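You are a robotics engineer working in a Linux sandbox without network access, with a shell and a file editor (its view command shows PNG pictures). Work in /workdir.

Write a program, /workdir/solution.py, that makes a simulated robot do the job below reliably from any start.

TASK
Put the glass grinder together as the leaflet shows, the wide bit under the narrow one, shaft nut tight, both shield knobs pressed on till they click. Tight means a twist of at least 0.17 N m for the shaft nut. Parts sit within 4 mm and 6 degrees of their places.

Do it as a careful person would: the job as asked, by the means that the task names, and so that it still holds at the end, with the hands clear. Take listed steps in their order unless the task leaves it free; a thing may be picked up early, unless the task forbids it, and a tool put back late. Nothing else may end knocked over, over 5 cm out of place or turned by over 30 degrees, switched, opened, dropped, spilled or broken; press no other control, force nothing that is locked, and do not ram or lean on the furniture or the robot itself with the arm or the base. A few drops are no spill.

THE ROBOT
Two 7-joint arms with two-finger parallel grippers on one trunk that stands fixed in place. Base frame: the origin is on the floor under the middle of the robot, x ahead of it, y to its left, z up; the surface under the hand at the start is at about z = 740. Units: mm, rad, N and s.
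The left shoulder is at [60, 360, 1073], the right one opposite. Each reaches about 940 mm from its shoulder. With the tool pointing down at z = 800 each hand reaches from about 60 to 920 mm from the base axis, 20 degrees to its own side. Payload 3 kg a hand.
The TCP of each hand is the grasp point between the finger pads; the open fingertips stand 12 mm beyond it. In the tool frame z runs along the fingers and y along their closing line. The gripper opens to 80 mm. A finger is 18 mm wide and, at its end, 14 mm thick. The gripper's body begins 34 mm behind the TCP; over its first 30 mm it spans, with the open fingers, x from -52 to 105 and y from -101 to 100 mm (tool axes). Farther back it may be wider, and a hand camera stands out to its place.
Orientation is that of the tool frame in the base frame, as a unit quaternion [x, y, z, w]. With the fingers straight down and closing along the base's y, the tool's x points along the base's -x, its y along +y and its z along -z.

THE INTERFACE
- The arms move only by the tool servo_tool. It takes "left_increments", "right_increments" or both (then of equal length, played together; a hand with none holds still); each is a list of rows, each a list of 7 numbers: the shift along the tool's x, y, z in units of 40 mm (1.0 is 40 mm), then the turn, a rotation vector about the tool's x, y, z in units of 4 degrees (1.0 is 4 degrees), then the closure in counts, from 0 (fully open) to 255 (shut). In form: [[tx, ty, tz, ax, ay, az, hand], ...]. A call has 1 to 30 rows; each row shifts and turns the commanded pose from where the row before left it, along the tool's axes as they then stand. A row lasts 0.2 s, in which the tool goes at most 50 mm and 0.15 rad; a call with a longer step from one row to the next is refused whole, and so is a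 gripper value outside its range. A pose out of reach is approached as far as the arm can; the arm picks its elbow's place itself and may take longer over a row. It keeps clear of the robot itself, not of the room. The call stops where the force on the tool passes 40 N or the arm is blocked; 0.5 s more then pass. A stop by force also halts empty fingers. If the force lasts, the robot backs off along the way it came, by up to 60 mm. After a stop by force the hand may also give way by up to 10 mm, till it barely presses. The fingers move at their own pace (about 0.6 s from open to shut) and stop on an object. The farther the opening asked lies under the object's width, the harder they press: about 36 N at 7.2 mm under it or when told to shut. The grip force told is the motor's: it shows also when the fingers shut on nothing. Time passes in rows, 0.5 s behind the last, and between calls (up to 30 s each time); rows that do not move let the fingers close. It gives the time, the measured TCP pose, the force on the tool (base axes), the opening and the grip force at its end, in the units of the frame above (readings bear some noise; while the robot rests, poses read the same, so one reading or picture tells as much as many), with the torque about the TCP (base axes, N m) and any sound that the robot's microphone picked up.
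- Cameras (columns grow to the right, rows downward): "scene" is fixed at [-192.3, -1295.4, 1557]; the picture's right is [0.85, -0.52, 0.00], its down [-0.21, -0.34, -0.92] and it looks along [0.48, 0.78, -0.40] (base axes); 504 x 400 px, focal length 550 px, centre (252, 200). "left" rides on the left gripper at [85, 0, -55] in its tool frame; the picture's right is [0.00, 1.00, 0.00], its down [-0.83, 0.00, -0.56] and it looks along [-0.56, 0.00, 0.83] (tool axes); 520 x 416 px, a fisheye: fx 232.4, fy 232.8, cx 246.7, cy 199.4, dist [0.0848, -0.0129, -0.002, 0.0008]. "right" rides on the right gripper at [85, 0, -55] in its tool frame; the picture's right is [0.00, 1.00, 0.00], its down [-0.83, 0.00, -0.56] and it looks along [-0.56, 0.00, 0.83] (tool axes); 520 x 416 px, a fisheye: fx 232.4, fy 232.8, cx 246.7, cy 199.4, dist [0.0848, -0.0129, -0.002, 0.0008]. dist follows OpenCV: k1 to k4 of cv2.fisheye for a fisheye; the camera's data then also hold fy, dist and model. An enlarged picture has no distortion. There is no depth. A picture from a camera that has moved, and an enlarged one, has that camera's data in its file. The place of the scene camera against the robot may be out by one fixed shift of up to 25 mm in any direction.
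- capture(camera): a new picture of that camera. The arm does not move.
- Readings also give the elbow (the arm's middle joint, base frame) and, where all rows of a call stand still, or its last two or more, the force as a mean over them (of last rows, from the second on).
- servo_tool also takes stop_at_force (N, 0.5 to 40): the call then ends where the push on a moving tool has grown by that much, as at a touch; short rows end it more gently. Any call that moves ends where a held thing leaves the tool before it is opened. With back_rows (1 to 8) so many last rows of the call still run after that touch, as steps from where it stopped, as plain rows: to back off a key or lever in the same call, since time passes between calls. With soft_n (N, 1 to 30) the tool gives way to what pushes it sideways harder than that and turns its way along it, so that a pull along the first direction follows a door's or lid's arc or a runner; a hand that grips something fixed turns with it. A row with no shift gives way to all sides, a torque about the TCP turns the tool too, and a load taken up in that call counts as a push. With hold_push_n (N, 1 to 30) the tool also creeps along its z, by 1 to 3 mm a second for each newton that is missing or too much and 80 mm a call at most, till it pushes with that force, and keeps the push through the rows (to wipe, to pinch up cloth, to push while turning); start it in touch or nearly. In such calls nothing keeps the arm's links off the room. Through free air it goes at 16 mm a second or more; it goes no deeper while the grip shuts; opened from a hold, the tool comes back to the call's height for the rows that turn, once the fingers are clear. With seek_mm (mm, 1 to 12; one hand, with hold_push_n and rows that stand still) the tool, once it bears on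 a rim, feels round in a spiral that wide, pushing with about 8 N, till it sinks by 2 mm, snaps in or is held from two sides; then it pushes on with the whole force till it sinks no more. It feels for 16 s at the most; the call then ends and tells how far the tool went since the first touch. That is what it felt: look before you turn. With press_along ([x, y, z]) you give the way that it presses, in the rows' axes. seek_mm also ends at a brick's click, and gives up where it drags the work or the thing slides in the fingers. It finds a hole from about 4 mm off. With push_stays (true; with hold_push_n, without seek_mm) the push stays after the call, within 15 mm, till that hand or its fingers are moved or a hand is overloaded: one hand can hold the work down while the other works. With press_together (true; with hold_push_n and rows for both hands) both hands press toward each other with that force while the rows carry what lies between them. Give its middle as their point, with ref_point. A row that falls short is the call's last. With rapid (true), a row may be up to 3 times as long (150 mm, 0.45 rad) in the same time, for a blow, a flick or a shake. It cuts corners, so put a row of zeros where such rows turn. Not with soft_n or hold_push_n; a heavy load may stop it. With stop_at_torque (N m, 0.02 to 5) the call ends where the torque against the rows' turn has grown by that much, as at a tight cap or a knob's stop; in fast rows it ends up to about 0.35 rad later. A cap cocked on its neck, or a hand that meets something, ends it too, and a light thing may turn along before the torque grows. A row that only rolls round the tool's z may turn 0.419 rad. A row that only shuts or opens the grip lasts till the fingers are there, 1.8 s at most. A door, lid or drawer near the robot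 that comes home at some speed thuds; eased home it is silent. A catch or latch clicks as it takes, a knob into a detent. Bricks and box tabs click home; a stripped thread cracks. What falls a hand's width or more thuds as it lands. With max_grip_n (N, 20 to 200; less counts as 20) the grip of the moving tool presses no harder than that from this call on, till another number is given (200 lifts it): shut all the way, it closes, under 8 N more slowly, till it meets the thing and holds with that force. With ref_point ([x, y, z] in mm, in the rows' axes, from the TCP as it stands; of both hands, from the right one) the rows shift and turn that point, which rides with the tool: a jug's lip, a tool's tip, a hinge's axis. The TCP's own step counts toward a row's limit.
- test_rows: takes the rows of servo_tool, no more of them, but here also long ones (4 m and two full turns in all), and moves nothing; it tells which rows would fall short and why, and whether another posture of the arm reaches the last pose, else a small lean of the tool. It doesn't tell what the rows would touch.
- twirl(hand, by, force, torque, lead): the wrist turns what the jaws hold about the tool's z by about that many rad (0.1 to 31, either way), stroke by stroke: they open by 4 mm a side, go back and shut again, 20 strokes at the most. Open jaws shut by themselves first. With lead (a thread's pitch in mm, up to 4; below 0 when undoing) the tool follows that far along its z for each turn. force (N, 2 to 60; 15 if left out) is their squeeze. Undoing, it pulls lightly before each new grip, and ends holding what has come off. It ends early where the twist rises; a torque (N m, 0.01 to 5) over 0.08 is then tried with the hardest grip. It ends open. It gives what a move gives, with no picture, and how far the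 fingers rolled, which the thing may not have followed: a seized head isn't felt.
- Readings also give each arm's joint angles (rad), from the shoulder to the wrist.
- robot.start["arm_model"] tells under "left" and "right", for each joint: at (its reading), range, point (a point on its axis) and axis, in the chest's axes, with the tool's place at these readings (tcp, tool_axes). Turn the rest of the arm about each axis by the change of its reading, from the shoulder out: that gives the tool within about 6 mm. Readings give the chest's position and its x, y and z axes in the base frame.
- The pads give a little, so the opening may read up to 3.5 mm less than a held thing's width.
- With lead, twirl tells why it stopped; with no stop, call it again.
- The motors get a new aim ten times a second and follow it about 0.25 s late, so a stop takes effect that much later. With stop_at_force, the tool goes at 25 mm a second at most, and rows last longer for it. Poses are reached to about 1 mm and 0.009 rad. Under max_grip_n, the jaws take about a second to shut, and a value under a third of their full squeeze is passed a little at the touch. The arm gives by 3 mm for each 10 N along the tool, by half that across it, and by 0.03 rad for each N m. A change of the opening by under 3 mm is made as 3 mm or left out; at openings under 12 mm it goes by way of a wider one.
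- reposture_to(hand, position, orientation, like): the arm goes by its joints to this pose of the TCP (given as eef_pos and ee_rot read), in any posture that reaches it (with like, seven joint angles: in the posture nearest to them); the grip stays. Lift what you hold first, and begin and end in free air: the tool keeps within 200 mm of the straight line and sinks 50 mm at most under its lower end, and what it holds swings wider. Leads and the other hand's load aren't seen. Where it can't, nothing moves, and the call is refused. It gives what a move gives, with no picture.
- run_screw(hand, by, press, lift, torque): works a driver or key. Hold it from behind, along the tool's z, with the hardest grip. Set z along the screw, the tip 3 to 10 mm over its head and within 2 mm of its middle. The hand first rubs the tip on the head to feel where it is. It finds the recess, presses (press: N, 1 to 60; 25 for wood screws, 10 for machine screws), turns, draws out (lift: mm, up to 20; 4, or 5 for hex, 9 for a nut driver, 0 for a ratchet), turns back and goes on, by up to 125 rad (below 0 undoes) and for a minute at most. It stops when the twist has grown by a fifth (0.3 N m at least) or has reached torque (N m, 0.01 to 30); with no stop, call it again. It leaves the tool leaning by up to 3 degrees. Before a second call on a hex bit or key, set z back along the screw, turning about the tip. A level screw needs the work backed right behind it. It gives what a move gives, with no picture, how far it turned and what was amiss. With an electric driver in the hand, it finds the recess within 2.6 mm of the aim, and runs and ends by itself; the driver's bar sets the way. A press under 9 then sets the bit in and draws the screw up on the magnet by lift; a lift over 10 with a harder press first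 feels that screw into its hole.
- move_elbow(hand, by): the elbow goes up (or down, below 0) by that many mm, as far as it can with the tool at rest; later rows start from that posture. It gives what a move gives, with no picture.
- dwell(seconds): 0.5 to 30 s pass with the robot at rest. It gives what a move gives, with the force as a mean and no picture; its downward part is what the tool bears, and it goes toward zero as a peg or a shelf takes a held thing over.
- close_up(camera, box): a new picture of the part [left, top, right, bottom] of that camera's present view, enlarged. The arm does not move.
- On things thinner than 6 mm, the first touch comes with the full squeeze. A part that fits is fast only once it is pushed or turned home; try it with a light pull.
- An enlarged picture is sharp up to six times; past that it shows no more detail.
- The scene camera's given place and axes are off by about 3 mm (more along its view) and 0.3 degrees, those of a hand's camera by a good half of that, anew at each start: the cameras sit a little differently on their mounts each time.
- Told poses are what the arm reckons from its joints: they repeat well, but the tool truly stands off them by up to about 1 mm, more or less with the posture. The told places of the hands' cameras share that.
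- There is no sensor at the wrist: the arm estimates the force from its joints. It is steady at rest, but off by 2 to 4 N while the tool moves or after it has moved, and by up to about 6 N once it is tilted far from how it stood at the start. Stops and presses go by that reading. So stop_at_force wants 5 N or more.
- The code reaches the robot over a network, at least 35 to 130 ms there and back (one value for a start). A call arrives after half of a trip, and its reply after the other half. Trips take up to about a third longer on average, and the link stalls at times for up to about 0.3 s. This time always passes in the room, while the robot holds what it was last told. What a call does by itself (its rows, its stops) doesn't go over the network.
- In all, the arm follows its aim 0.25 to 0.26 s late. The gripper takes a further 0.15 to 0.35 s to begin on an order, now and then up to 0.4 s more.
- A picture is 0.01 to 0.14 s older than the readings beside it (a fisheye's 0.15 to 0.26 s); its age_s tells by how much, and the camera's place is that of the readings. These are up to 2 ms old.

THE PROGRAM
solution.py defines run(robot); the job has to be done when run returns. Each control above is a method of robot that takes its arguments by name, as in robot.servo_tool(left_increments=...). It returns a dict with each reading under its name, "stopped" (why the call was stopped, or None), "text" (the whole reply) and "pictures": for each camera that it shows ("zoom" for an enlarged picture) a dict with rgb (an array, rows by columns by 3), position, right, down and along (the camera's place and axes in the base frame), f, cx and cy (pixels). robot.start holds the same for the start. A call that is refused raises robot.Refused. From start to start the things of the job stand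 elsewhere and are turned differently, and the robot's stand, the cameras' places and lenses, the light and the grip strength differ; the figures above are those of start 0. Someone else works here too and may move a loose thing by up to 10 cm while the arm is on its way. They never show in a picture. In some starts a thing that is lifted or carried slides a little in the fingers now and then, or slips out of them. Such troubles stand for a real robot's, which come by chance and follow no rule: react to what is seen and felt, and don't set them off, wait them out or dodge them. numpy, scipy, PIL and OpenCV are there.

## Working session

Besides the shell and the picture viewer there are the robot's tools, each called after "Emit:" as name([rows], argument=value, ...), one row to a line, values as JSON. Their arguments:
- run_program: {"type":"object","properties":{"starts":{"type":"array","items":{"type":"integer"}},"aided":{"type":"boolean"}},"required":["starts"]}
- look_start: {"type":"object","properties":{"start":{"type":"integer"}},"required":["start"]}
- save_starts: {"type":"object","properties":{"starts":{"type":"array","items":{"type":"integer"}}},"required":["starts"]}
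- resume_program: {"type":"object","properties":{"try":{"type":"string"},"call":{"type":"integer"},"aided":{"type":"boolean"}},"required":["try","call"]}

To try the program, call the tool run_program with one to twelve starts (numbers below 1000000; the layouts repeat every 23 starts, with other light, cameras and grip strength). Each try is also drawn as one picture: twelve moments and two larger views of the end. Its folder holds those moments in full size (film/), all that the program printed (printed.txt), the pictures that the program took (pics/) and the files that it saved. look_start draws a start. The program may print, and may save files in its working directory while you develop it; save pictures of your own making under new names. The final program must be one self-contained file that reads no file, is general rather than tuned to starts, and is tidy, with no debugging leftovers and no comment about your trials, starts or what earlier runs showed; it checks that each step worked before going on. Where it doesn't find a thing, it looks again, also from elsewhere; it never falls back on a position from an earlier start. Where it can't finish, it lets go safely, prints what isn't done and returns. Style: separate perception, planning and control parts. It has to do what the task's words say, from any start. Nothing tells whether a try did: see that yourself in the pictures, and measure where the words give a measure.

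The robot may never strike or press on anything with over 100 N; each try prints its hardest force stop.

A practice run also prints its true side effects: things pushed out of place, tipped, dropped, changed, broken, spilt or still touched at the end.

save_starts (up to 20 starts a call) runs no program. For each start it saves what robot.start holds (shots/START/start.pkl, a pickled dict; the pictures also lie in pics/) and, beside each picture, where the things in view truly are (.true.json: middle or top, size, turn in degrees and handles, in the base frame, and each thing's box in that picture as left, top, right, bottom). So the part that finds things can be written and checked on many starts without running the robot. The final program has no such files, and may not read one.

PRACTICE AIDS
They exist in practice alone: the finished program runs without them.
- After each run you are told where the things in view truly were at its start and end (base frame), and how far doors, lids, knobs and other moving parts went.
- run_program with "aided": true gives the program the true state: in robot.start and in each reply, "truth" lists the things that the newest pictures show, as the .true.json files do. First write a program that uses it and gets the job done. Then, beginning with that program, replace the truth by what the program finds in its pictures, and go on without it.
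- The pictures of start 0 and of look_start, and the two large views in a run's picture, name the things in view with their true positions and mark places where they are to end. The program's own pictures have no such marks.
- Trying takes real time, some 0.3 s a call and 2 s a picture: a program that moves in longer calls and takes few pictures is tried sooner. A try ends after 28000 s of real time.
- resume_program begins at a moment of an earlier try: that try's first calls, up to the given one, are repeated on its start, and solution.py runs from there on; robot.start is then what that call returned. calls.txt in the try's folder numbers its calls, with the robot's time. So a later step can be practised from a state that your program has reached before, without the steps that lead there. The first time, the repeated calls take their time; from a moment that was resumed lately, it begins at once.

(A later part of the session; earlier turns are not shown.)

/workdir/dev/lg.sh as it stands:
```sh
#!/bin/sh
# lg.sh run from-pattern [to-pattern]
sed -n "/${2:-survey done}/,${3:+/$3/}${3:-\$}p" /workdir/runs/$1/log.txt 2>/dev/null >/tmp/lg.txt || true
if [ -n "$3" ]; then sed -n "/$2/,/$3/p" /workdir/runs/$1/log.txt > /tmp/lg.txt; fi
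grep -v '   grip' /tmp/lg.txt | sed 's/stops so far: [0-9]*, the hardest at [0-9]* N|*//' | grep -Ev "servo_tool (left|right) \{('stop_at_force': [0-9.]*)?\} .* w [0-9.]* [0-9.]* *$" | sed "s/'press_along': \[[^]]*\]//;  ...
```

```bash
cd /workdir/dev; grep -ho 'heard: [a-z ,]*' ../runs/03[89]_*/log.txt | sort | uniq -c; W=175 ./lg.sh 039_start0 "===== fence" | grep -v 'lowered\|route' | head -50
```

```text
      1 heard: snap
      4 heard: thud
[161 c800 t1400] ===== fence state09_800.pkl cpu 99 real 1068
[162 c806 t1413] near fence [699.9 12.1 759.9] yaw 19.0 tilt 10.0 err [-0.1 -0.9 0.9] d [-0.8 -0.6 -0.9 0.1 -0.1 0.1] s 0.98 [161]
[163 c819 t1428] held fence d(tool) [0. 0. 0. 0. -0. 0.] err [0.6 -0.6 1.6] [162]
[164 c822 t1433] group housing d [-0.9 0.7 0.7 -0.1 0. 0. ] err [-0.1 -0.7 0.7] s 0.71 [163]
[166 c827 t1442] held fence d(tool) [-0.3 -0.1 0.3 0.5 -0.6 -0. ] err [-0. -0.9 0.7] [164, 165]
[167 c831 t1446] held fence d(tool) [-0. -0.1 0. 0. -0. -0.2] err [0.7 -0.1 0.8] [166]
[167 c831 t1446] group housing d [0. 0.1 0.1 -0.1 -0. -0. ] err [-0.1 -0.6 0.7] s 0.70 [163, 166] 0.2s
[167 c831 t1446] refit work grid [710.4 182.6 843.5] yaw -0.7 tilt 0.2 err [0.4 -0.4 1.5] d [-0.1 -0.5 0.2 -0. -0. 0.1] s 0.76 [163, 166]
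[167 c831 t1446] refit work grid [620.6 184.1 843.3] yaw 179.1 tilt 0.2 err [0.6 -0.9 1.3] d [0.4 -0.5 0.1 0. 0. -0.2] s 0.74 [163, 166]
[169 c845 t1468] SEATED [0.6 0.8 3.2] s 0.78 TRUE off [1. -1. -1.] tilt 0 [167, 168]
[169 c845 t1468] ===== wide guard state10_845.pkl cpu 103 real 1118
[170 c852 t1484] near wide guard [855.6 -191.2 794.4] yaw 3.2 tilt 1.9 err [-0.4 -0.2 0.4] d [-0.2 0. -0.4 -0. -0.1 -0.1] s 0.98 [169]
[172 c866 t1499] held wide guard d(tool) [0. 0.1 -0. -0.1 0. 0.1] err [-0.6 -0. 0.3] [170, 171]
[173 c870 t1509] group housing d [-0.2 0.7 -0.2 0. -0. -0.1] err [-0.2 -0.2 -0.2] s 0.80 [172]
[176 c877 t1523] held wide guard d(tool) [1.2 -0.4 0.2 0.5 -0.1 0.3] err [1.5 0.5 0.3] [173, 174, 175] 0.2s
[178 c882 t1527] held wide guard d(tool) [0. 0. 0. -0. 0. 0.] err [1.6 1. 0.3] [176, 177]
[178 c882 t1527] group housing d [0. 0.2 0.2 0. 0. -0. ] err [-0.2 -0. 0.1] s 0.78 [172, 176, 177] 0.2s
[180 c895 t1551] SEATED [1.3 -0.1 1.2] s 0.57 TRUE off [-1. -1. 0.] tilt 1 [178, 179]
[180 c895 t1551] ===== narrow guard state11_895.pkl cpu 104 real 1203
[181 c901 t1563] near narrow guard [853.7 -145.7 794.4] yaw 3.0 tilt 2.4 err [0.7 0.3 0.4] d [0.4 0.6 -0.5 0.1 0. -0.3] s 0.89 [180]
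[182 c915 t1579] held narrow guard d(tool) [-0. 0. -0. -0.1 -0. 0.1] err [0.2 -0. -0.2] [181]
[183 c920 t1590] group housing d [0.1 -0. 0.4 0.1 -0. -0.1] err [-0. 0. 0.4] s 0.76 [182]
[185 c925 t1604] held narrow guard d(tool) [2.2 -0. -0.2 -0. -0.2 -0. ] err [0.7 -1.4 0.2] [183, 184]
[186 c929 t1608] held narrow guard d(tool) [0. -0. 0. 0. 0. -0.] err [0.6 -1.1 0.1] [185]
[186 c929 t1608] group housing d [-0.1 -0. 0. 0. -0.1 -0. ] err [-0.1 0. 0.4] s 0.81 [182, 185]
[186 c938 t1618] right f7.0 [561.3, 222.2, 892.5] F [-0.3, 0.0, 0.4] w 3.1 35.8 stop 4: force
[186 c939 t1623] right {push: 12.0, , 'seek_mm': 3} [560.9, 220.9, 879.5] F [-2.1, 0.7, 1.8] w 3.1 36.2 went: [-0.2, -0.8, -12.8]|stop 2: sank
[188 c949 t1640] SEATED [0.5 3.9 1.7] s 0.48 TRUE off [0. 1. 0.] tilt 1 [186, 187]
[188 c949 t1640] regrip ('left', '[561. 237. 874.] yaw -91 lean 0') 0.3s
[189 c954 t1649] near narrow guard [562.2 241.3 857. ] yaw 89.6 tilt 0.6 err [1.2 3.3 4. ] d [1.4 4.2 0.3 -0.1 0.7 0.8] s 0.72 [188]
[189 c954 t1649] MISHAP the narrow guard is not where it was
[191 c961 t1659] SEATED [0.9 2.5 0.8] s 0.59 TRUE off [0. 1. 0.] tilt 1 [189, 190]
[191 c961 t1659] regrip ('left', '[561. 237. 874.] yaw -91 lean 0') 0.3s
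[192 c966 t1666] near narrow guard [562.4 236.8 855.1] yaw 88.9 tilt 0.8 err [1.4 -1.2 2.1] d [1.6 -0.2 -0.3 -0.1 0.9 0.1] s 0.74 [191]
[192 c972 t1675] left f7.0 [561.6, 237.0, 876.1] F [-1.4, 0.1, 0.9] w 3.1 36.1 stop 3: force
[192 c973 t1677] left {push: 12.0, } [562.3, 236.4, 876.1] F [-3.5, 2.6, 12.2] w 3.1 36.0 
[194 c980 t1688] SEATED [0.4 6.7 1. ] s 0.40 TRUE off [2. -0. -0.] tilt 4 [192, 193]
[194 c980 t1688] regrip ('left', '[561. 237. 874.] yaw -91 lean 0') 0.2s
[195 c985 t1696] near narrow guard [563.1 241.8 859.3] yaw 89.8 tilt 3.6 err [0.1 4.8 7.3] d [2.4 4.7 -0.3 0.1 3.7 1. ] s 0.84 [194]
[195 c985 t1696] MISHAP the narrow guard is not where it was
[197 c992 t1706] SEATED [1.1 5.8 1.4] s 0.53 TRUE off [2. -0. -0.] tilt 4 [195, 196]
[197 c992 t1706] regrip ('left', '[561. 237. 874.] yaw -91 lean 0') 0.3s
[198 c997 t1714] near narrow guard [563.2 241.9 858.1] yaw 89.8 tilt 3.6 err [0.2 4.9 6.1] d [2.5 4.8 -0.6 0.1 3.7 1. ] s 0.86 [197]
[198 c997 t1714] MISHAP the narrow guard is not where it was
[200 c1004 t1724] SEATED [1. 5.9 1.4] s 0.54 TRUE off [2. -0. -0.] tilt 4 [198, 199]
[200 c1004 t1724] regrip ('left', '[561. 237. 874.] yaw -91 lean 0') 0.3s
[201 c1009 t1732] near narrow guard [563.2 241.5 858.5] yaw 89.8 tilt 3.6 err [0.2 4.5 6.5] d [2.4 4.4 -0.3 0.1 3.7 1. ] s 0.85 [200]
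[201 c1009 t1732] MISHAP the narrow guard is not where it was
[203 c1016 t1742] SEATED [0.8 5.9 1.1] s 0.52 TRUE off [2. -0. -0.] tilt 4 [201, 202]
[203 c1016 t1742] regrip ('left', '[561. 237. 874.] yaw -91 lean 0') 0.3s
```

```bash
cd /workdir/dev; W=175 ./lg.sh 039_start4 "===== fence" "===== shield post"| grep -v 'group\|route\|refit' | head -60
```

```text
[140 c668 t1201] ===== fence state09_668.pkl cpu 56 real 867
[141 c675 t1215] near fence [682.9 -253.6 751.7] yaw 3.1 tilt 0.7 err [0.9 0.4 -0.3] d [1.5 0.2 -0.3 -0.1 0.2 0.1] s 0.96 [140]
[142 c689 t1231] held fence d(tool) [-0. -0. 0. -0.2 0. -0. ] err [1.7 -0.3 0.1] [141]
[145 c699 t1249] held fence d(tool) [2.9 -0.3 1. 2. 5.1 -0.4] err [-0.2 -0.5 0.6] [143, 144]
[145 c699 t1249] MISHAP the fence has slid in the fingers
[148 c708 t1261] held fence d(tool) [-0.2 0. 0.3 -0.3 -0. 0. ] err [-0.4 -0.7 1. ] [146, 147]
[149 c712 t1265] held fence d(tool) [-0. 0.1 0. -0.5 0. 0.1] err [-0.2 0. 0.8] [148]
[149 c719 t1274] lowered, left 0.5
[151 c729 t1290] SEATED [0.7 -0.9 4.5] s 0.90 TRUE off [-0. 0. -1.] tilt 0 [149, 150]
[151 c729 t1290] ===== wide guard state10_729.pkl cpu 59 real 931
[152 c734 t1304] near wide guard [841.2 -214.3 794. ] yaw 4.4 tilt 2.0 err [0.2 -0.3 0. ] d [0.7 -0.1 0.2 -0.2 -0.1 0. ] s 0.87 [151]
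[153 c748 t1319] held wide guard d(tool) [-0. -0. 0. -0.1 -0. -0.1] err [-1.1 -0.6 -0.9] [152]
[154 c755 t1334] held wide guard d(tool) [-0. -0.1 -0. 0.1 0. 0. ] err [-0.5 0.8 0.8] [153]
[156 c776 t1364] held wide guard d(tool) [0. 0.1 0. 0. -0. -0.3] err [-0.3 0.9 1.1] [155]
[159 c788 t1388] held wide guard d(tool) [1.3 -0.3 2.3 0.2 0.1 0.1] err [-0.4 1.3 -0.1] [157, 158]
[160 c792 t1392] held wide guard d(tool) [-0. 0. -0. 0. 0. -0.] err [-0.3 1.2 -1.1] [159]
[160 c801 t1402] lowered, left -1.0
[162 c808 t1413] SEATED [1.4 0.1 1.6] s 0.14 TRUE off [-2. 0. -0.] tilt 176 [160, 161]
[164 c814 t1424] SEATED [1.5 0.4 1.1] s 0.24 TRUE off [-2. 0. -0.] tilt 176 [160, 161, 162, 163]
[164 c814 t1424] MISHAP the wide guard is not in its seat
[166 c820 t1435] SEATED [1.9 1.6 0.5] s 0.54 TRUE off [-2. 0. -0.] tilt 176 [164, 165]
[166 c820 t1435] ===== narrow guard state11_820.pkl cpu 68 real 1077
[167 c826 t1454] near narrow guard [838.1 -169.2 793.8] yaw 4.5 tilt 2.2 err [0.1 -0.2 -0.2] d [1.4 0.4 -0. 0.3 0.1 0.6] s 0.89 [166]
[168 c835 t1465] held narrow guard d(tool) [0. 0.1 -0. -0.2 0. -0.1] err [0.7 -0.3 -0.1] [167]
[169 c840 t1478] held narrow guard d(tool) [0. 0. -0. -0. 0. -0.] err [-0.2 0.3 -1.6] [168]
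[171 c853 t1497] held narrow guard d(tool) [0. 0. 0. -0. 0. -0.2] err [0.9 -0. -1.6] [170]
[174 c865 t1525] held narrow guard d(tool) [3.3 0.1 0.6 -0.1 0.6 -0.2] err [-0.5 0.2 -0.1] [172, 173]
[174 c865 t1525] MISHAP the narrow guard has slid in the fingers
[177 c876 t1543] held narrow guard d(tool) [-1. -0. 0.7 -0. -0.5 0. ] err [-0. -0.3 -0.3] [175, 176]
[178 c880 t1547] held narrow guard d(tool) [-0. -0.1 0. 0.1 -0. 0.1] err [0.3 -0.2 -0.7] [177]
[178 c889 t1558] lowered, left -1.9
[180 c896 t1568] SEATED [0.5 -1.6 2. ] s 0.29 TRUE off [0. 2. -0.] tilt 176 [178, 179]
[182 c907 t1593] SEATED [0.4 3.8 0.7] s 0.43 TRUE off [0. 2. -0.] tilt 176 [178, 179, 180, 181]
[182 c907 t1593] regrip ('left', '[755. 297. 875.] yaw 176 lean 0') 0.4s
[183 c912 t1599] near narrow guard [758.1 298.8 856.7] yaw -4.0 tilt 3.7 err [3.1 -0.2 4.7] d [3.2 1.9 -1. -3.6 0.4 -0.4] s 0.81 [182]
[183 c920 t1610] left f7.0 [757.0, 297.7, 878.1] F [1.7, 0.0, 2.5] w 3.1 44.0 stop 5: force
[183 c920 t1610] lowered, left 3.0
[183 c921 t1627] left {push: 12.0, , 'seek_mm': 3} [758.0, 298.5, 877.5] F [-1.0, -2.5, 8.7] w 3.1 43.7 went: [0.5, 0.5, -0.5]
[183 c922 t1629] left {push: 12.0, } [758.2, 298.5, 877.4] F [-4.4, -1.6, 11.9] w 3.1 43.8 
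[185 c929 t1640] SEATED [0.6 0.6 3.5] s 0.55 TRUE off [0. 1. 0.] tilt 178 [183, 184]
[185 c929 t1640] ===== narrow guard state12_929.pkl cpu 81 real 1323
[186 c937 t1657] near narrow guard [834.4 -124.7 794.2] yaw 4.4 tilt 2.7 err [-0.6 -0.7 0.2] d [0.8 -0.1 0.4 -0.4 -0. -0.3] s 0.95 [185]
[187 c951 t1672] held narrow guard d(tool) [0. 0. 0. -0.3 0. -0.3] err [-0.2 -0.3 -0.3] [186]
[190 c960 t1689] held narrow guard d(tool) [1. -0.1 -0.2 0.1 0.3 0.2] err [0. 0.1 -0.1] [188, 189]
[191 c964 t1693] held narrow guard d(tool) [0. 0.1 0. -0.1 -0. -0.2] err [0.2 -0.4 0.3] [190]
[191 c973 t1704] lowered, left 0.4
[193 c983 t1722] SEATED [0.4 11.3 0.9] s 0.24 TRUE off [-1. 3. -0.] tilt 4 [191, 192]
[195 c991 t1738] SEATED [0.8 0.3 1.6] s 0.35 TRUE off [-1. 3. -0.] tilt 4 [191, 192, 193, 194]
[195 c991 t1738] ===== shield post state13_991.pkl cpu 83 real 1414
```

```bash
cd /workdir/dev; W=175 ./lg.sh 039_start17 "===== wide guard" | grep -v 'group\|refit' | head -64 | cut -c1-175
```

```text
[190 c873 t1463] ===== wide guard state10_873.pkl cpu 57 real 1135
[190 c873 t1463] route wide guard [841. -195. 795.] ('0.8', 'right', '[831. -192. 822.] yaw 166 lean 15', 'direct [638. 159. 880.] yaw 159 lean 15') 1.0s
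[191 c878 t1479] near wide guard [841.9 -195.4 794.7] yaw -13.7 tilt 1.9 err [-0.1 0.6 0.7] d [0.4 -0.2 -0.1 0. -0.1 0. ] s 0.95 [190]
[192 c887 t1490] held wide guard d(tool) [-0. 0. 0. -0. -0. 0.2] err [0.3 0.7 0.5] [191]
[192 c887 t1490] route wide guard [841. -195. 841.] ('0.2', 'right', '[831. -192. 869.] yaw 167 lean 15', 'direct [638. 159. 880.] yaw 159 lean 15')
[195 c896 t1508] held wide guard d(tool) [0.2 1.6 0.2 -2.1 0.4 -0.5] err [-0.7 -1.1 0.3] [193, 194] 0.2s
[196 c900 t1513] held wide guard d(tool) [0. -0. -0. 0. 0. 0.] err [-0.7 -1.3 -0.2] [195]
[196 c909 t1524] right f7.0 [637.2, 158.8, 880.1] F [-0.3, -2.3, -1.0] w 3.1 28.6 stop 10: force
[196 c909 t1524] lowered, left -0.5
[198 c918 t1539] SEATED [0.8 -2.6 5. ] s 0.10 TRUE off [-1. -2. -0.] tilt 4 [196, 197]
[200 c925 t1554] SEATED [1.4 1.4 5. ] s 0.21 TRUE off [-1. -2. -0.] tilt 4 [196, 197, 198, 199]
[200 c925 t1554] MISHAP the wide guard is not in its seat
[202 c934 t1569] SEATED [1.4 1.3 4.9] s 0.29 TRUE off [-1. -2. -0.] tilt 4 [200, 201]
[205 c944 t1584] examine wide guard [626. 156.8 783.5] yaw -19.7 tilt 0.9 err [-21. 3.8 -68.5] score 0.00 2.8s
[212 c972 t1641] examine wide guard [899.5 -175.7 782.8] yaw -22.4 tilt 1.4 err [252.5 -328.7 -69.2] score 0.00 0.5s
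[212 c972 t1641] NOT FOUND wide guard
[232 c1039 t1741] examine wide guard [901.4 -117.8 780.7] yaw -156.6 tilt 1.1 err [254.4 -270.8 -71.3] score 0.00 0.6s
[234 c1047 t1756] examine wide guard [848.8 311.2 785.5] yaw -90.1 tilt 4.6 err [201.8 158.2 -66.5] score 0.08 0.6s
[236 c1053 t1766] examine wide guard [536.7 101.4 782.6] yaw -99.7 tilt 5.3 err [-110.3 -51.6 -69.4] score 0.06 0.5s
[236 c1053 t1766] NOT FOUND wide guard
[242 c1073 t1794] NO PATH nopath1073.pkl right [750. -100. 1085.]
[242 c1073 t1794] MISHAP the right arm finds no way
[251 c1105 t1847] NO PATH nopath1105.pkl left [750. 130. 1085.]
[251 c1105 t1847] MISHAP the left arm finds no way
[254 c1117 t1874] examine wide guard [627.1 -20.4 741.5] yaw -0.0 tilt 91.0 err [-19.9 -173.4 -110.5] score 0.00 0.7s
[256 c1126 t1894] examine wide guard [877.6 -170.3 782.3] yaw -32.8 tilt 2.9 err [230.6 -323.3 -69.7] score 0.00 0.5s
[258 c1134 t1914] examine wide guard [516.6 350.7 742.2] yaw 166.0 tilt 88.8 err [-130.4 197.7 -109.8] score 0.02 0.5s
[258 c1134 t1914] NOT FOUND wide guard
[258 c1134 t1914] MISHAP the wide guard is nowhere to be seen
[260 c1141 t1926] SEATED [2.3 -3. 5.7] s 0.81 TRUE off [-1. -2. -0.] tilt 4 [258, 259]
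[263 c1152 t1946] examine wide guard [649.5 154.3 792. ] yaw 161.2 tilt 12.3 err [2.5 1.3 -60. ] score 0.00 2.9s
[270 c1180 t2006] examine wide guard [919.1 -124.2 781.1] yaw 164.9 tilt 3.9 err [272.1 -277.2 -70.9] score 0.00 0.6s
[270 c1180 t2006] NOT FOUND wide guard
[290 c1247 t2103] examine wide guard [859.4 320.8 779.4] yaw 89.9 tilt 7.8 err [212.4 167.8 -72.6] score 0.16 0.5s
[292 c1255 t2120] examine wide guard [900.7 -134.3 741. ] yaw 9.0 tilt 93.3 err [253.7 -287.3 -111. ] score 0.00 0.6s
[294 c1262 t2130] examine wide guard [512.6 18.6 783. ] yaw -85.3 tilt 2.8 err [-134.4 -134.4 -69. ] score 0.03 0.4s
[294 c1262 t2130] NOT FOUND wide guard
[300 c1281 t2157] NO PATH nopath1281.pkl right [750. -100. 1085.]
[300 c1281 t2157] MISHAP the right arm finds no way
[309 c1313 t2210] NO PATH nopath1313.pkl left [750. 130. 1085.]
[309 c1313 t2210] MISHAP the left arm finds no way
[312 c1325 t2236] examine wide guard [621.8 -20.2 741.5] yaw -0.2 tilt 90.0 err [-25.2 -173.2 -110.5] score 0.15 0.7s
[314 c1334 t2256] examine wide guard [878.3 -171.3 782.5] yaw -32.9 tilt 2.0 err [231.3 -324.3 -69.5] score 0.00 0.5s
[316 c1343 t2277] examine wide guard [510.9 377. 782.6] yaw -93.6 tilt 5.2 err [-136.1 224. -69.4] score 0.02 0.5s
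[316 c1343 t2277] NOT FOUND wide guard
[316 c1343 t2277] MISHAP the wide guard is nowhere to be seen
[318 c1350 t2288] SEATED [1.8 1.6 4.8] s 0.39 TRUE off [-1. -2. -0.] tilt 4 [316, 317]
[321 c1360 t2305] examine wide guard [651.1 151.5 782.7] yaw -26.7 tilt 7.2 err [4.1 -1.5 -69.3] score 0.00 2.8s
[328 c1388 t2361] examine wide guard [912.7 -122.3 780.3] yaw 165.1 tilt 2.8 err [265.7 -275.3 -71.7] score 0.00 0.5s
[328 c1388 t2361] NOT FOUND wide guard
[348 c1456 t2461] examine wide guard [906.3 -130.7 782.6] yaw 156.0 tilt 1.8 err [259.3 -283.7 -69.4] score 0.00 0.5s
[350 c1464 t2476] examine wide guard [848.7 309.2 785.7] yaw -89.8 tilt 4.5 err [201.7 156.2 -66.3] score 0.08 0.6s
[352 c1471 t2490] examine wide guard [504.9 306.5 783.6] yaw -61.9 tilt 3.0 err [-142.1 153.5 -68.4] score 0.04 0.5s
[354 c1478 t2500] examine wide guard [524.8 10.2 781.3] yaw -89.9 tilt 3.6 err [-122.2 -142.8 -70.7] score 0.00 0.4s
[354 c1478 t2500] NOT FOUND wide guard
[360 c1498 t2526] NO PATH nopath1498.pkl right [750. -100. 1085.]
[360 c1498 t2526] MISHAP the right arm finds no way
[369 c1529 t2577] NO PATH nopath1529.pkl left [750. 130. 1085.]
[369 c1529 t2577] MISHAP the left arm finds no way
[372 c1543 t2610] examine wide guard [879.4 -171.8 781.7] yaw -32.8 tilt 1.6 err [232.4 -324.8 -70.3] score 0.00 0.6s
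[374 c1552 t2630] examine wide guard [971.7 358.7 741.9] yaw -0.3 tilt 89.4 err [324.7 205.7 -110.1] score 0.18 0.4s
[376 c1559 t2645] examine wide guard [527.6 377.1 782.5] yaw 174.8 tilt 1.4 err [-119.4 224.1 -69.5] score 0.04 0.5s
[378 c1566 t2657] examine wide guard [687.6 52.5 782.1] yaw -81.6 tilt 4.0 err [40.6 -100.5 -69.9] score 0.00 0.7s
[378 c1566 t2657] NOT FOUND wide guard
```

```bash
cd /workdir/dev; W=330 ./lg.sh 039_start17 "===== narrow guard" | grep -v 'group\|refit' | head -24; W=175 ./lg.sh 039_start5 "===== fence" "===== wide"| grep -v 'group\|refit' | head -30;  grep -h -B3 "work grid is not where" ../runs/039_start{9,17}/log.txt | cut -c1-200
```

```text
[380 c1574 t2669] ===== narrow guard state11_1574.pkl cpu 101 real 1897
[380 c1574 t2669] route narrow guard [852. -151. 795.] ('3.0', 'right', '[840. -147. 828.] yaw -13 lean 30', 'direct [756. 142. 886.] yaw 69 lean 30') 1.2s
[380 c1574 t2669] route narrow guard [863. -107. 795.] ('3.0', 'right', '[847. -102. 834.] yaw -13 lean 30', 'direct [754. 138. 892.] yaw 69 lean 30') 0.7s
[381 c1580 t2684] near narrow guard [852.7 -151.5 794.3] yaw -13.7 tilt 2.2 err [0.7 0.5 0.3] d [0.4 -0.2 -0.4 0. 0.1 0. ] s 0.91 [380]
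[382 c1594 t2700] held narrow guard d(tool) [-0. 0.2 -0. -0.2 -0. 0.2] err [0.6 0.5 -0.4] [381]
[382 c1594 t2700] route narrow guard [853. -152. 841.] ('1.6', 'right', '[840. -147. 874.] yaw -13 lean 30', 'direct [756. 142. 886.] yaw 69 lean 30')
[382 c1597 t2709] MISHAP the right arm did not get through: out of reach
[382 c1598 t2711] route narrow guard [760. 155. 937.] ('1.5', 'right', '[755. 142. 969.] yaw 69 lean 30', 'direct [756. 142. 886.] yaw 69 lean 30')
[385 c1606 t2722] held narrow guard d(tool) [-0.8 0.2 -1.3 -0.5 -0.4 -0.3] err [0.6 0.5 1. ] [383, 384]
[385 c1606 t2722] MISHAP the narrow guard has slid in the fingers
[385 c1607 t2724] route narrow guard [760. 156. 938.] ('1.4', 'right', '[755. 143. 969.] yaw 69 lean 30', 'direct [754. 143. 885.] yaw 68 lean 30')
[385 c1609 t2727] MISHAP the right arm did not get through: out of reach
[385 c1610 t2729] route narrow guard [759. 156. 937.] ('1.4', 'right', '[753. 144. 968.] yaw 68 lean 30', 'direct [753. 144. 884.] yaw 68 lean 30')
[385 c1612 t2732] MISHAP the right arm did not get through: out of reach
[385 c1613 t2734] route narrow guard [759. 156. 937.] ('1.5', 'right', '[752. 145. 968.] yaw 68 lean 30', 'direct [752. 145. 884.] yaw 68 lean 30')
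[388 c1621 t2743] held narrow guard d(tool) [1. 0.4 0.3 0.3 -0.3 -0.8] err [1.7 -1.9 1.6] [386, 387] 0.2s
[388 c1621 t2743] MISHAP the narrow guard has slid in the fingers
[388 c1622 t2745] route narrow guard [758. 155. 937.] ('1.5', 'right', '[752. 145. 968.] yaw 68 lean 29', 'direct [751. 146. 884.] yaw 68 lean 29')
[388 c1624 t2748] MISHAP the right arm did not get through: out of reach
[388 c1625 t2750] route narrow guard [759. 157. 937.] ('1.7', 'right', '[751. 148. 968.] yaw 67 lean 30', 'direct [750. 148. 883.] yaw 68 lean 29')
[388 c1627 t2753] MISHAP the right arm did not get through: out of reach
[388 c1628 t2755] route narrow guard [757. 157. 936.] ('2.0', 'right', '[748. 149. 967.] yaw 68 lean 29', 'direct [748. 149. 883.] yaw 68 lean 29')
[388 c1630 t2757] MISHAP the right arm did not get through: out of reach
[388 c1631 t2757] Traceback (most recent call last):
[174 c895 t1592] ===== fence state09_895.pkl cpu 79 real 1179
[174 c895 t1592] route fence [490. -279. 767.] ('1.1', 'left', '[457. -262. 779.] yaw -27 lean 0', 'direct [754. 118. 856.] yaw -93 lean 0') 1.3s
[175 c899 t1600] near fence [491. -279.8 766.1] yaw 152.5 tilt 0.4 err [1. -0.8 0.1] d [0.9 -0.5 -1.2 -0.1 0.1 -0.1] s 0.97 [174]
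[176 c908 t1612] held fence d(tool) [-0. 0.1 -0. 0.1 -0. -0.2] err [-0. 0.4 -0.2] [175]
[176 c908 t1612] route fence [491. -280. 813.] ('0.3', 'left', '[458. -263. 825.] yaw -28 lean 1', 'direct [754. 118. 856.] yaw -93 lean 0')
[179 c919 t1633] held fence d(tool) [0.2 0.1 -0.6 -0.7 -0.1 0.1] err [0.4 -0.4 0.4] [177, 178]
[180 c923 t1637] held fence d(tool) [-0. -0.1 0. 0.1 0. 0.1] err [-0.3 -0.6 0.6] [179]
[180 c931 t1647] lowered, left -0.5
[182 c939 t1659] SEATED [0.5 -1.4 5.4] s 0.89 TRUE off [-1. 0. -1.] tilt 0 [180, 181]
[184 c950 t1686] SEATED [0.6 -1.5 6.4] s 0.63 TRUE off [-1. 0. -1.] tilt 0 [180, 181, 182, 183]
[184 c950 t1686] MISHAP the fence is not in its seat
[186 c959 t1702] SEATED [0.5 -0.3 6.6] s 0.85 TRUE off [-1. 0. -1.] tilt 0 [184, 185]
[188 c966 t1711] examine fence [751.9 81.4 849. ] yaw 86.7 tilt 0.1 err [0.9 0.4 6. ] score 0.69 1.2s
[188 c966 t1711] route fence [752. 81. 849.] ('0.9', 'left', '[754. 118. 861.] yaw -93 lean 0', 'direct [754. 118. 856.] yaw -93 lean 0') 0.6s
[189 c970 t1717] near fence [751.2 81.1 846.9] yaw 86.7 tilt 0.4 err [0.2 0.1 3.9] d [-0.7 -0.2 -2.1 -0.4 -0. 0.1] s 0.84 [188]
[190 c984 t1733] held fence d(tool) [-0. -0. 0. -0.6 -0. 0.1] err [0. 1.1 4. ] [189]
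[190 c984 t1733] route fence [751. 81. 894.] ('0.1', 'left', '[753. 118. 906.] yaw -93 lean 0', 'direct [754. 118. 856.] yaw -93 lean 1')
[193 c995 t1750] held fence d(tool) [-0.1 0.3 3.1 0. 1.3 -0.2] err [0.7 0.9 0.7] [191, 192]
[193 c995 t1750] MISHAP the fence has slid in the fingers
[193 c996 t1752] route fence [753. 81. 919.] ('0.0', 'left', '[755. 118. 934.] yaw -93 lean 0', 'direct [754. 118. 858.] yaw -93 lean 1')
[196 c1007 t1768] held fence d(tool) [-0.6 -0.2 1.2 0.4 -0.6 0.1] err [0.9 -0.4 0.5] [194, 195]
[197 c1011 t1772] held fence d(tool) [-0. -0. -0. -0.1 -0. 0. ] err [-0.4 -0.6 0.3] [196]
[197 c1019 t1782] lowered, left -1.0
[199 c1026 t1792] SEATED [1.6 -1. 5.6] s 0.89 TRUE off [0. -1. -1.] tilt 0 [197, 198]
[201 c1036 t1817] SEATED [0.6 -0.3 4. ] s 0.65 TRUE off [0. -1. -1.] tilt 0 [197, 198, 199, 200]
[201 c1036 t1817] ===== wide guard state10_1036.pkl cpu 86 real 1332
[133 c628 t1084]    servo_tool left {'stop_at_force': 7.0} [873.6, 620.1, 759.9] F [-0.1, 0.0, 1.3] w 25.2 0.1 stopped in row 10 (left hand): the force on the tool changed by as much as was asked; the
[133 c629 t1091]    servo_tool left {'hold_push_n': 10.0, 'press_along': [-0.7222917087755177, 0.005931594546295049, 0.6915630872308618]} [731.3, 577.5, 759.2] F [2.3, 0.7, 9.6] w 25.2 0.9 
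[134 c632 t1094]    near work grid [751.6 577.4 749.8] yaw -5.9 tilt 0.1 err [-15.4  -0.6   1.8] tr(yaw -11.0 tilt 0) d [ 2.3  2.6  0.1  0.1  0.  -0.5] s 0.18 [133]
[134 c632 t1094] MISHAP the work grid is not where it was
--
[169 c770 t1315]    servo_tool left {'stop_at_force': 7.0} [886.4, 606.1, 760.4] F [0.8, 1.6, 2.5] w 25.3 0.0 stopped in row 10 (left hand): the force on the tool changed by as much as was asked; the 
[169 c771 t1321]    servo_tool left {'hold_push_n': 10.0, 'press_along': [-0.5782280292536871, -0.01036950868756159, 0.8158093033760866]} [778.4, 518.1, 760.7] F [3.3, 4.5, 9.3] w 25.5 0.2 
[170 c774 t1324]    near work grid [795.8 551.6 749.6] yaw -175.1 tilt 0.5 err [2.8 1.6 1.6] tr(yaw -171.0 tilt 0) d [ 2.5  3.  -0.4 -0.2 -0.   0.4] s 0.30 [169]
[170 c774 t1324] MISHAP the work grid is not where it was
```

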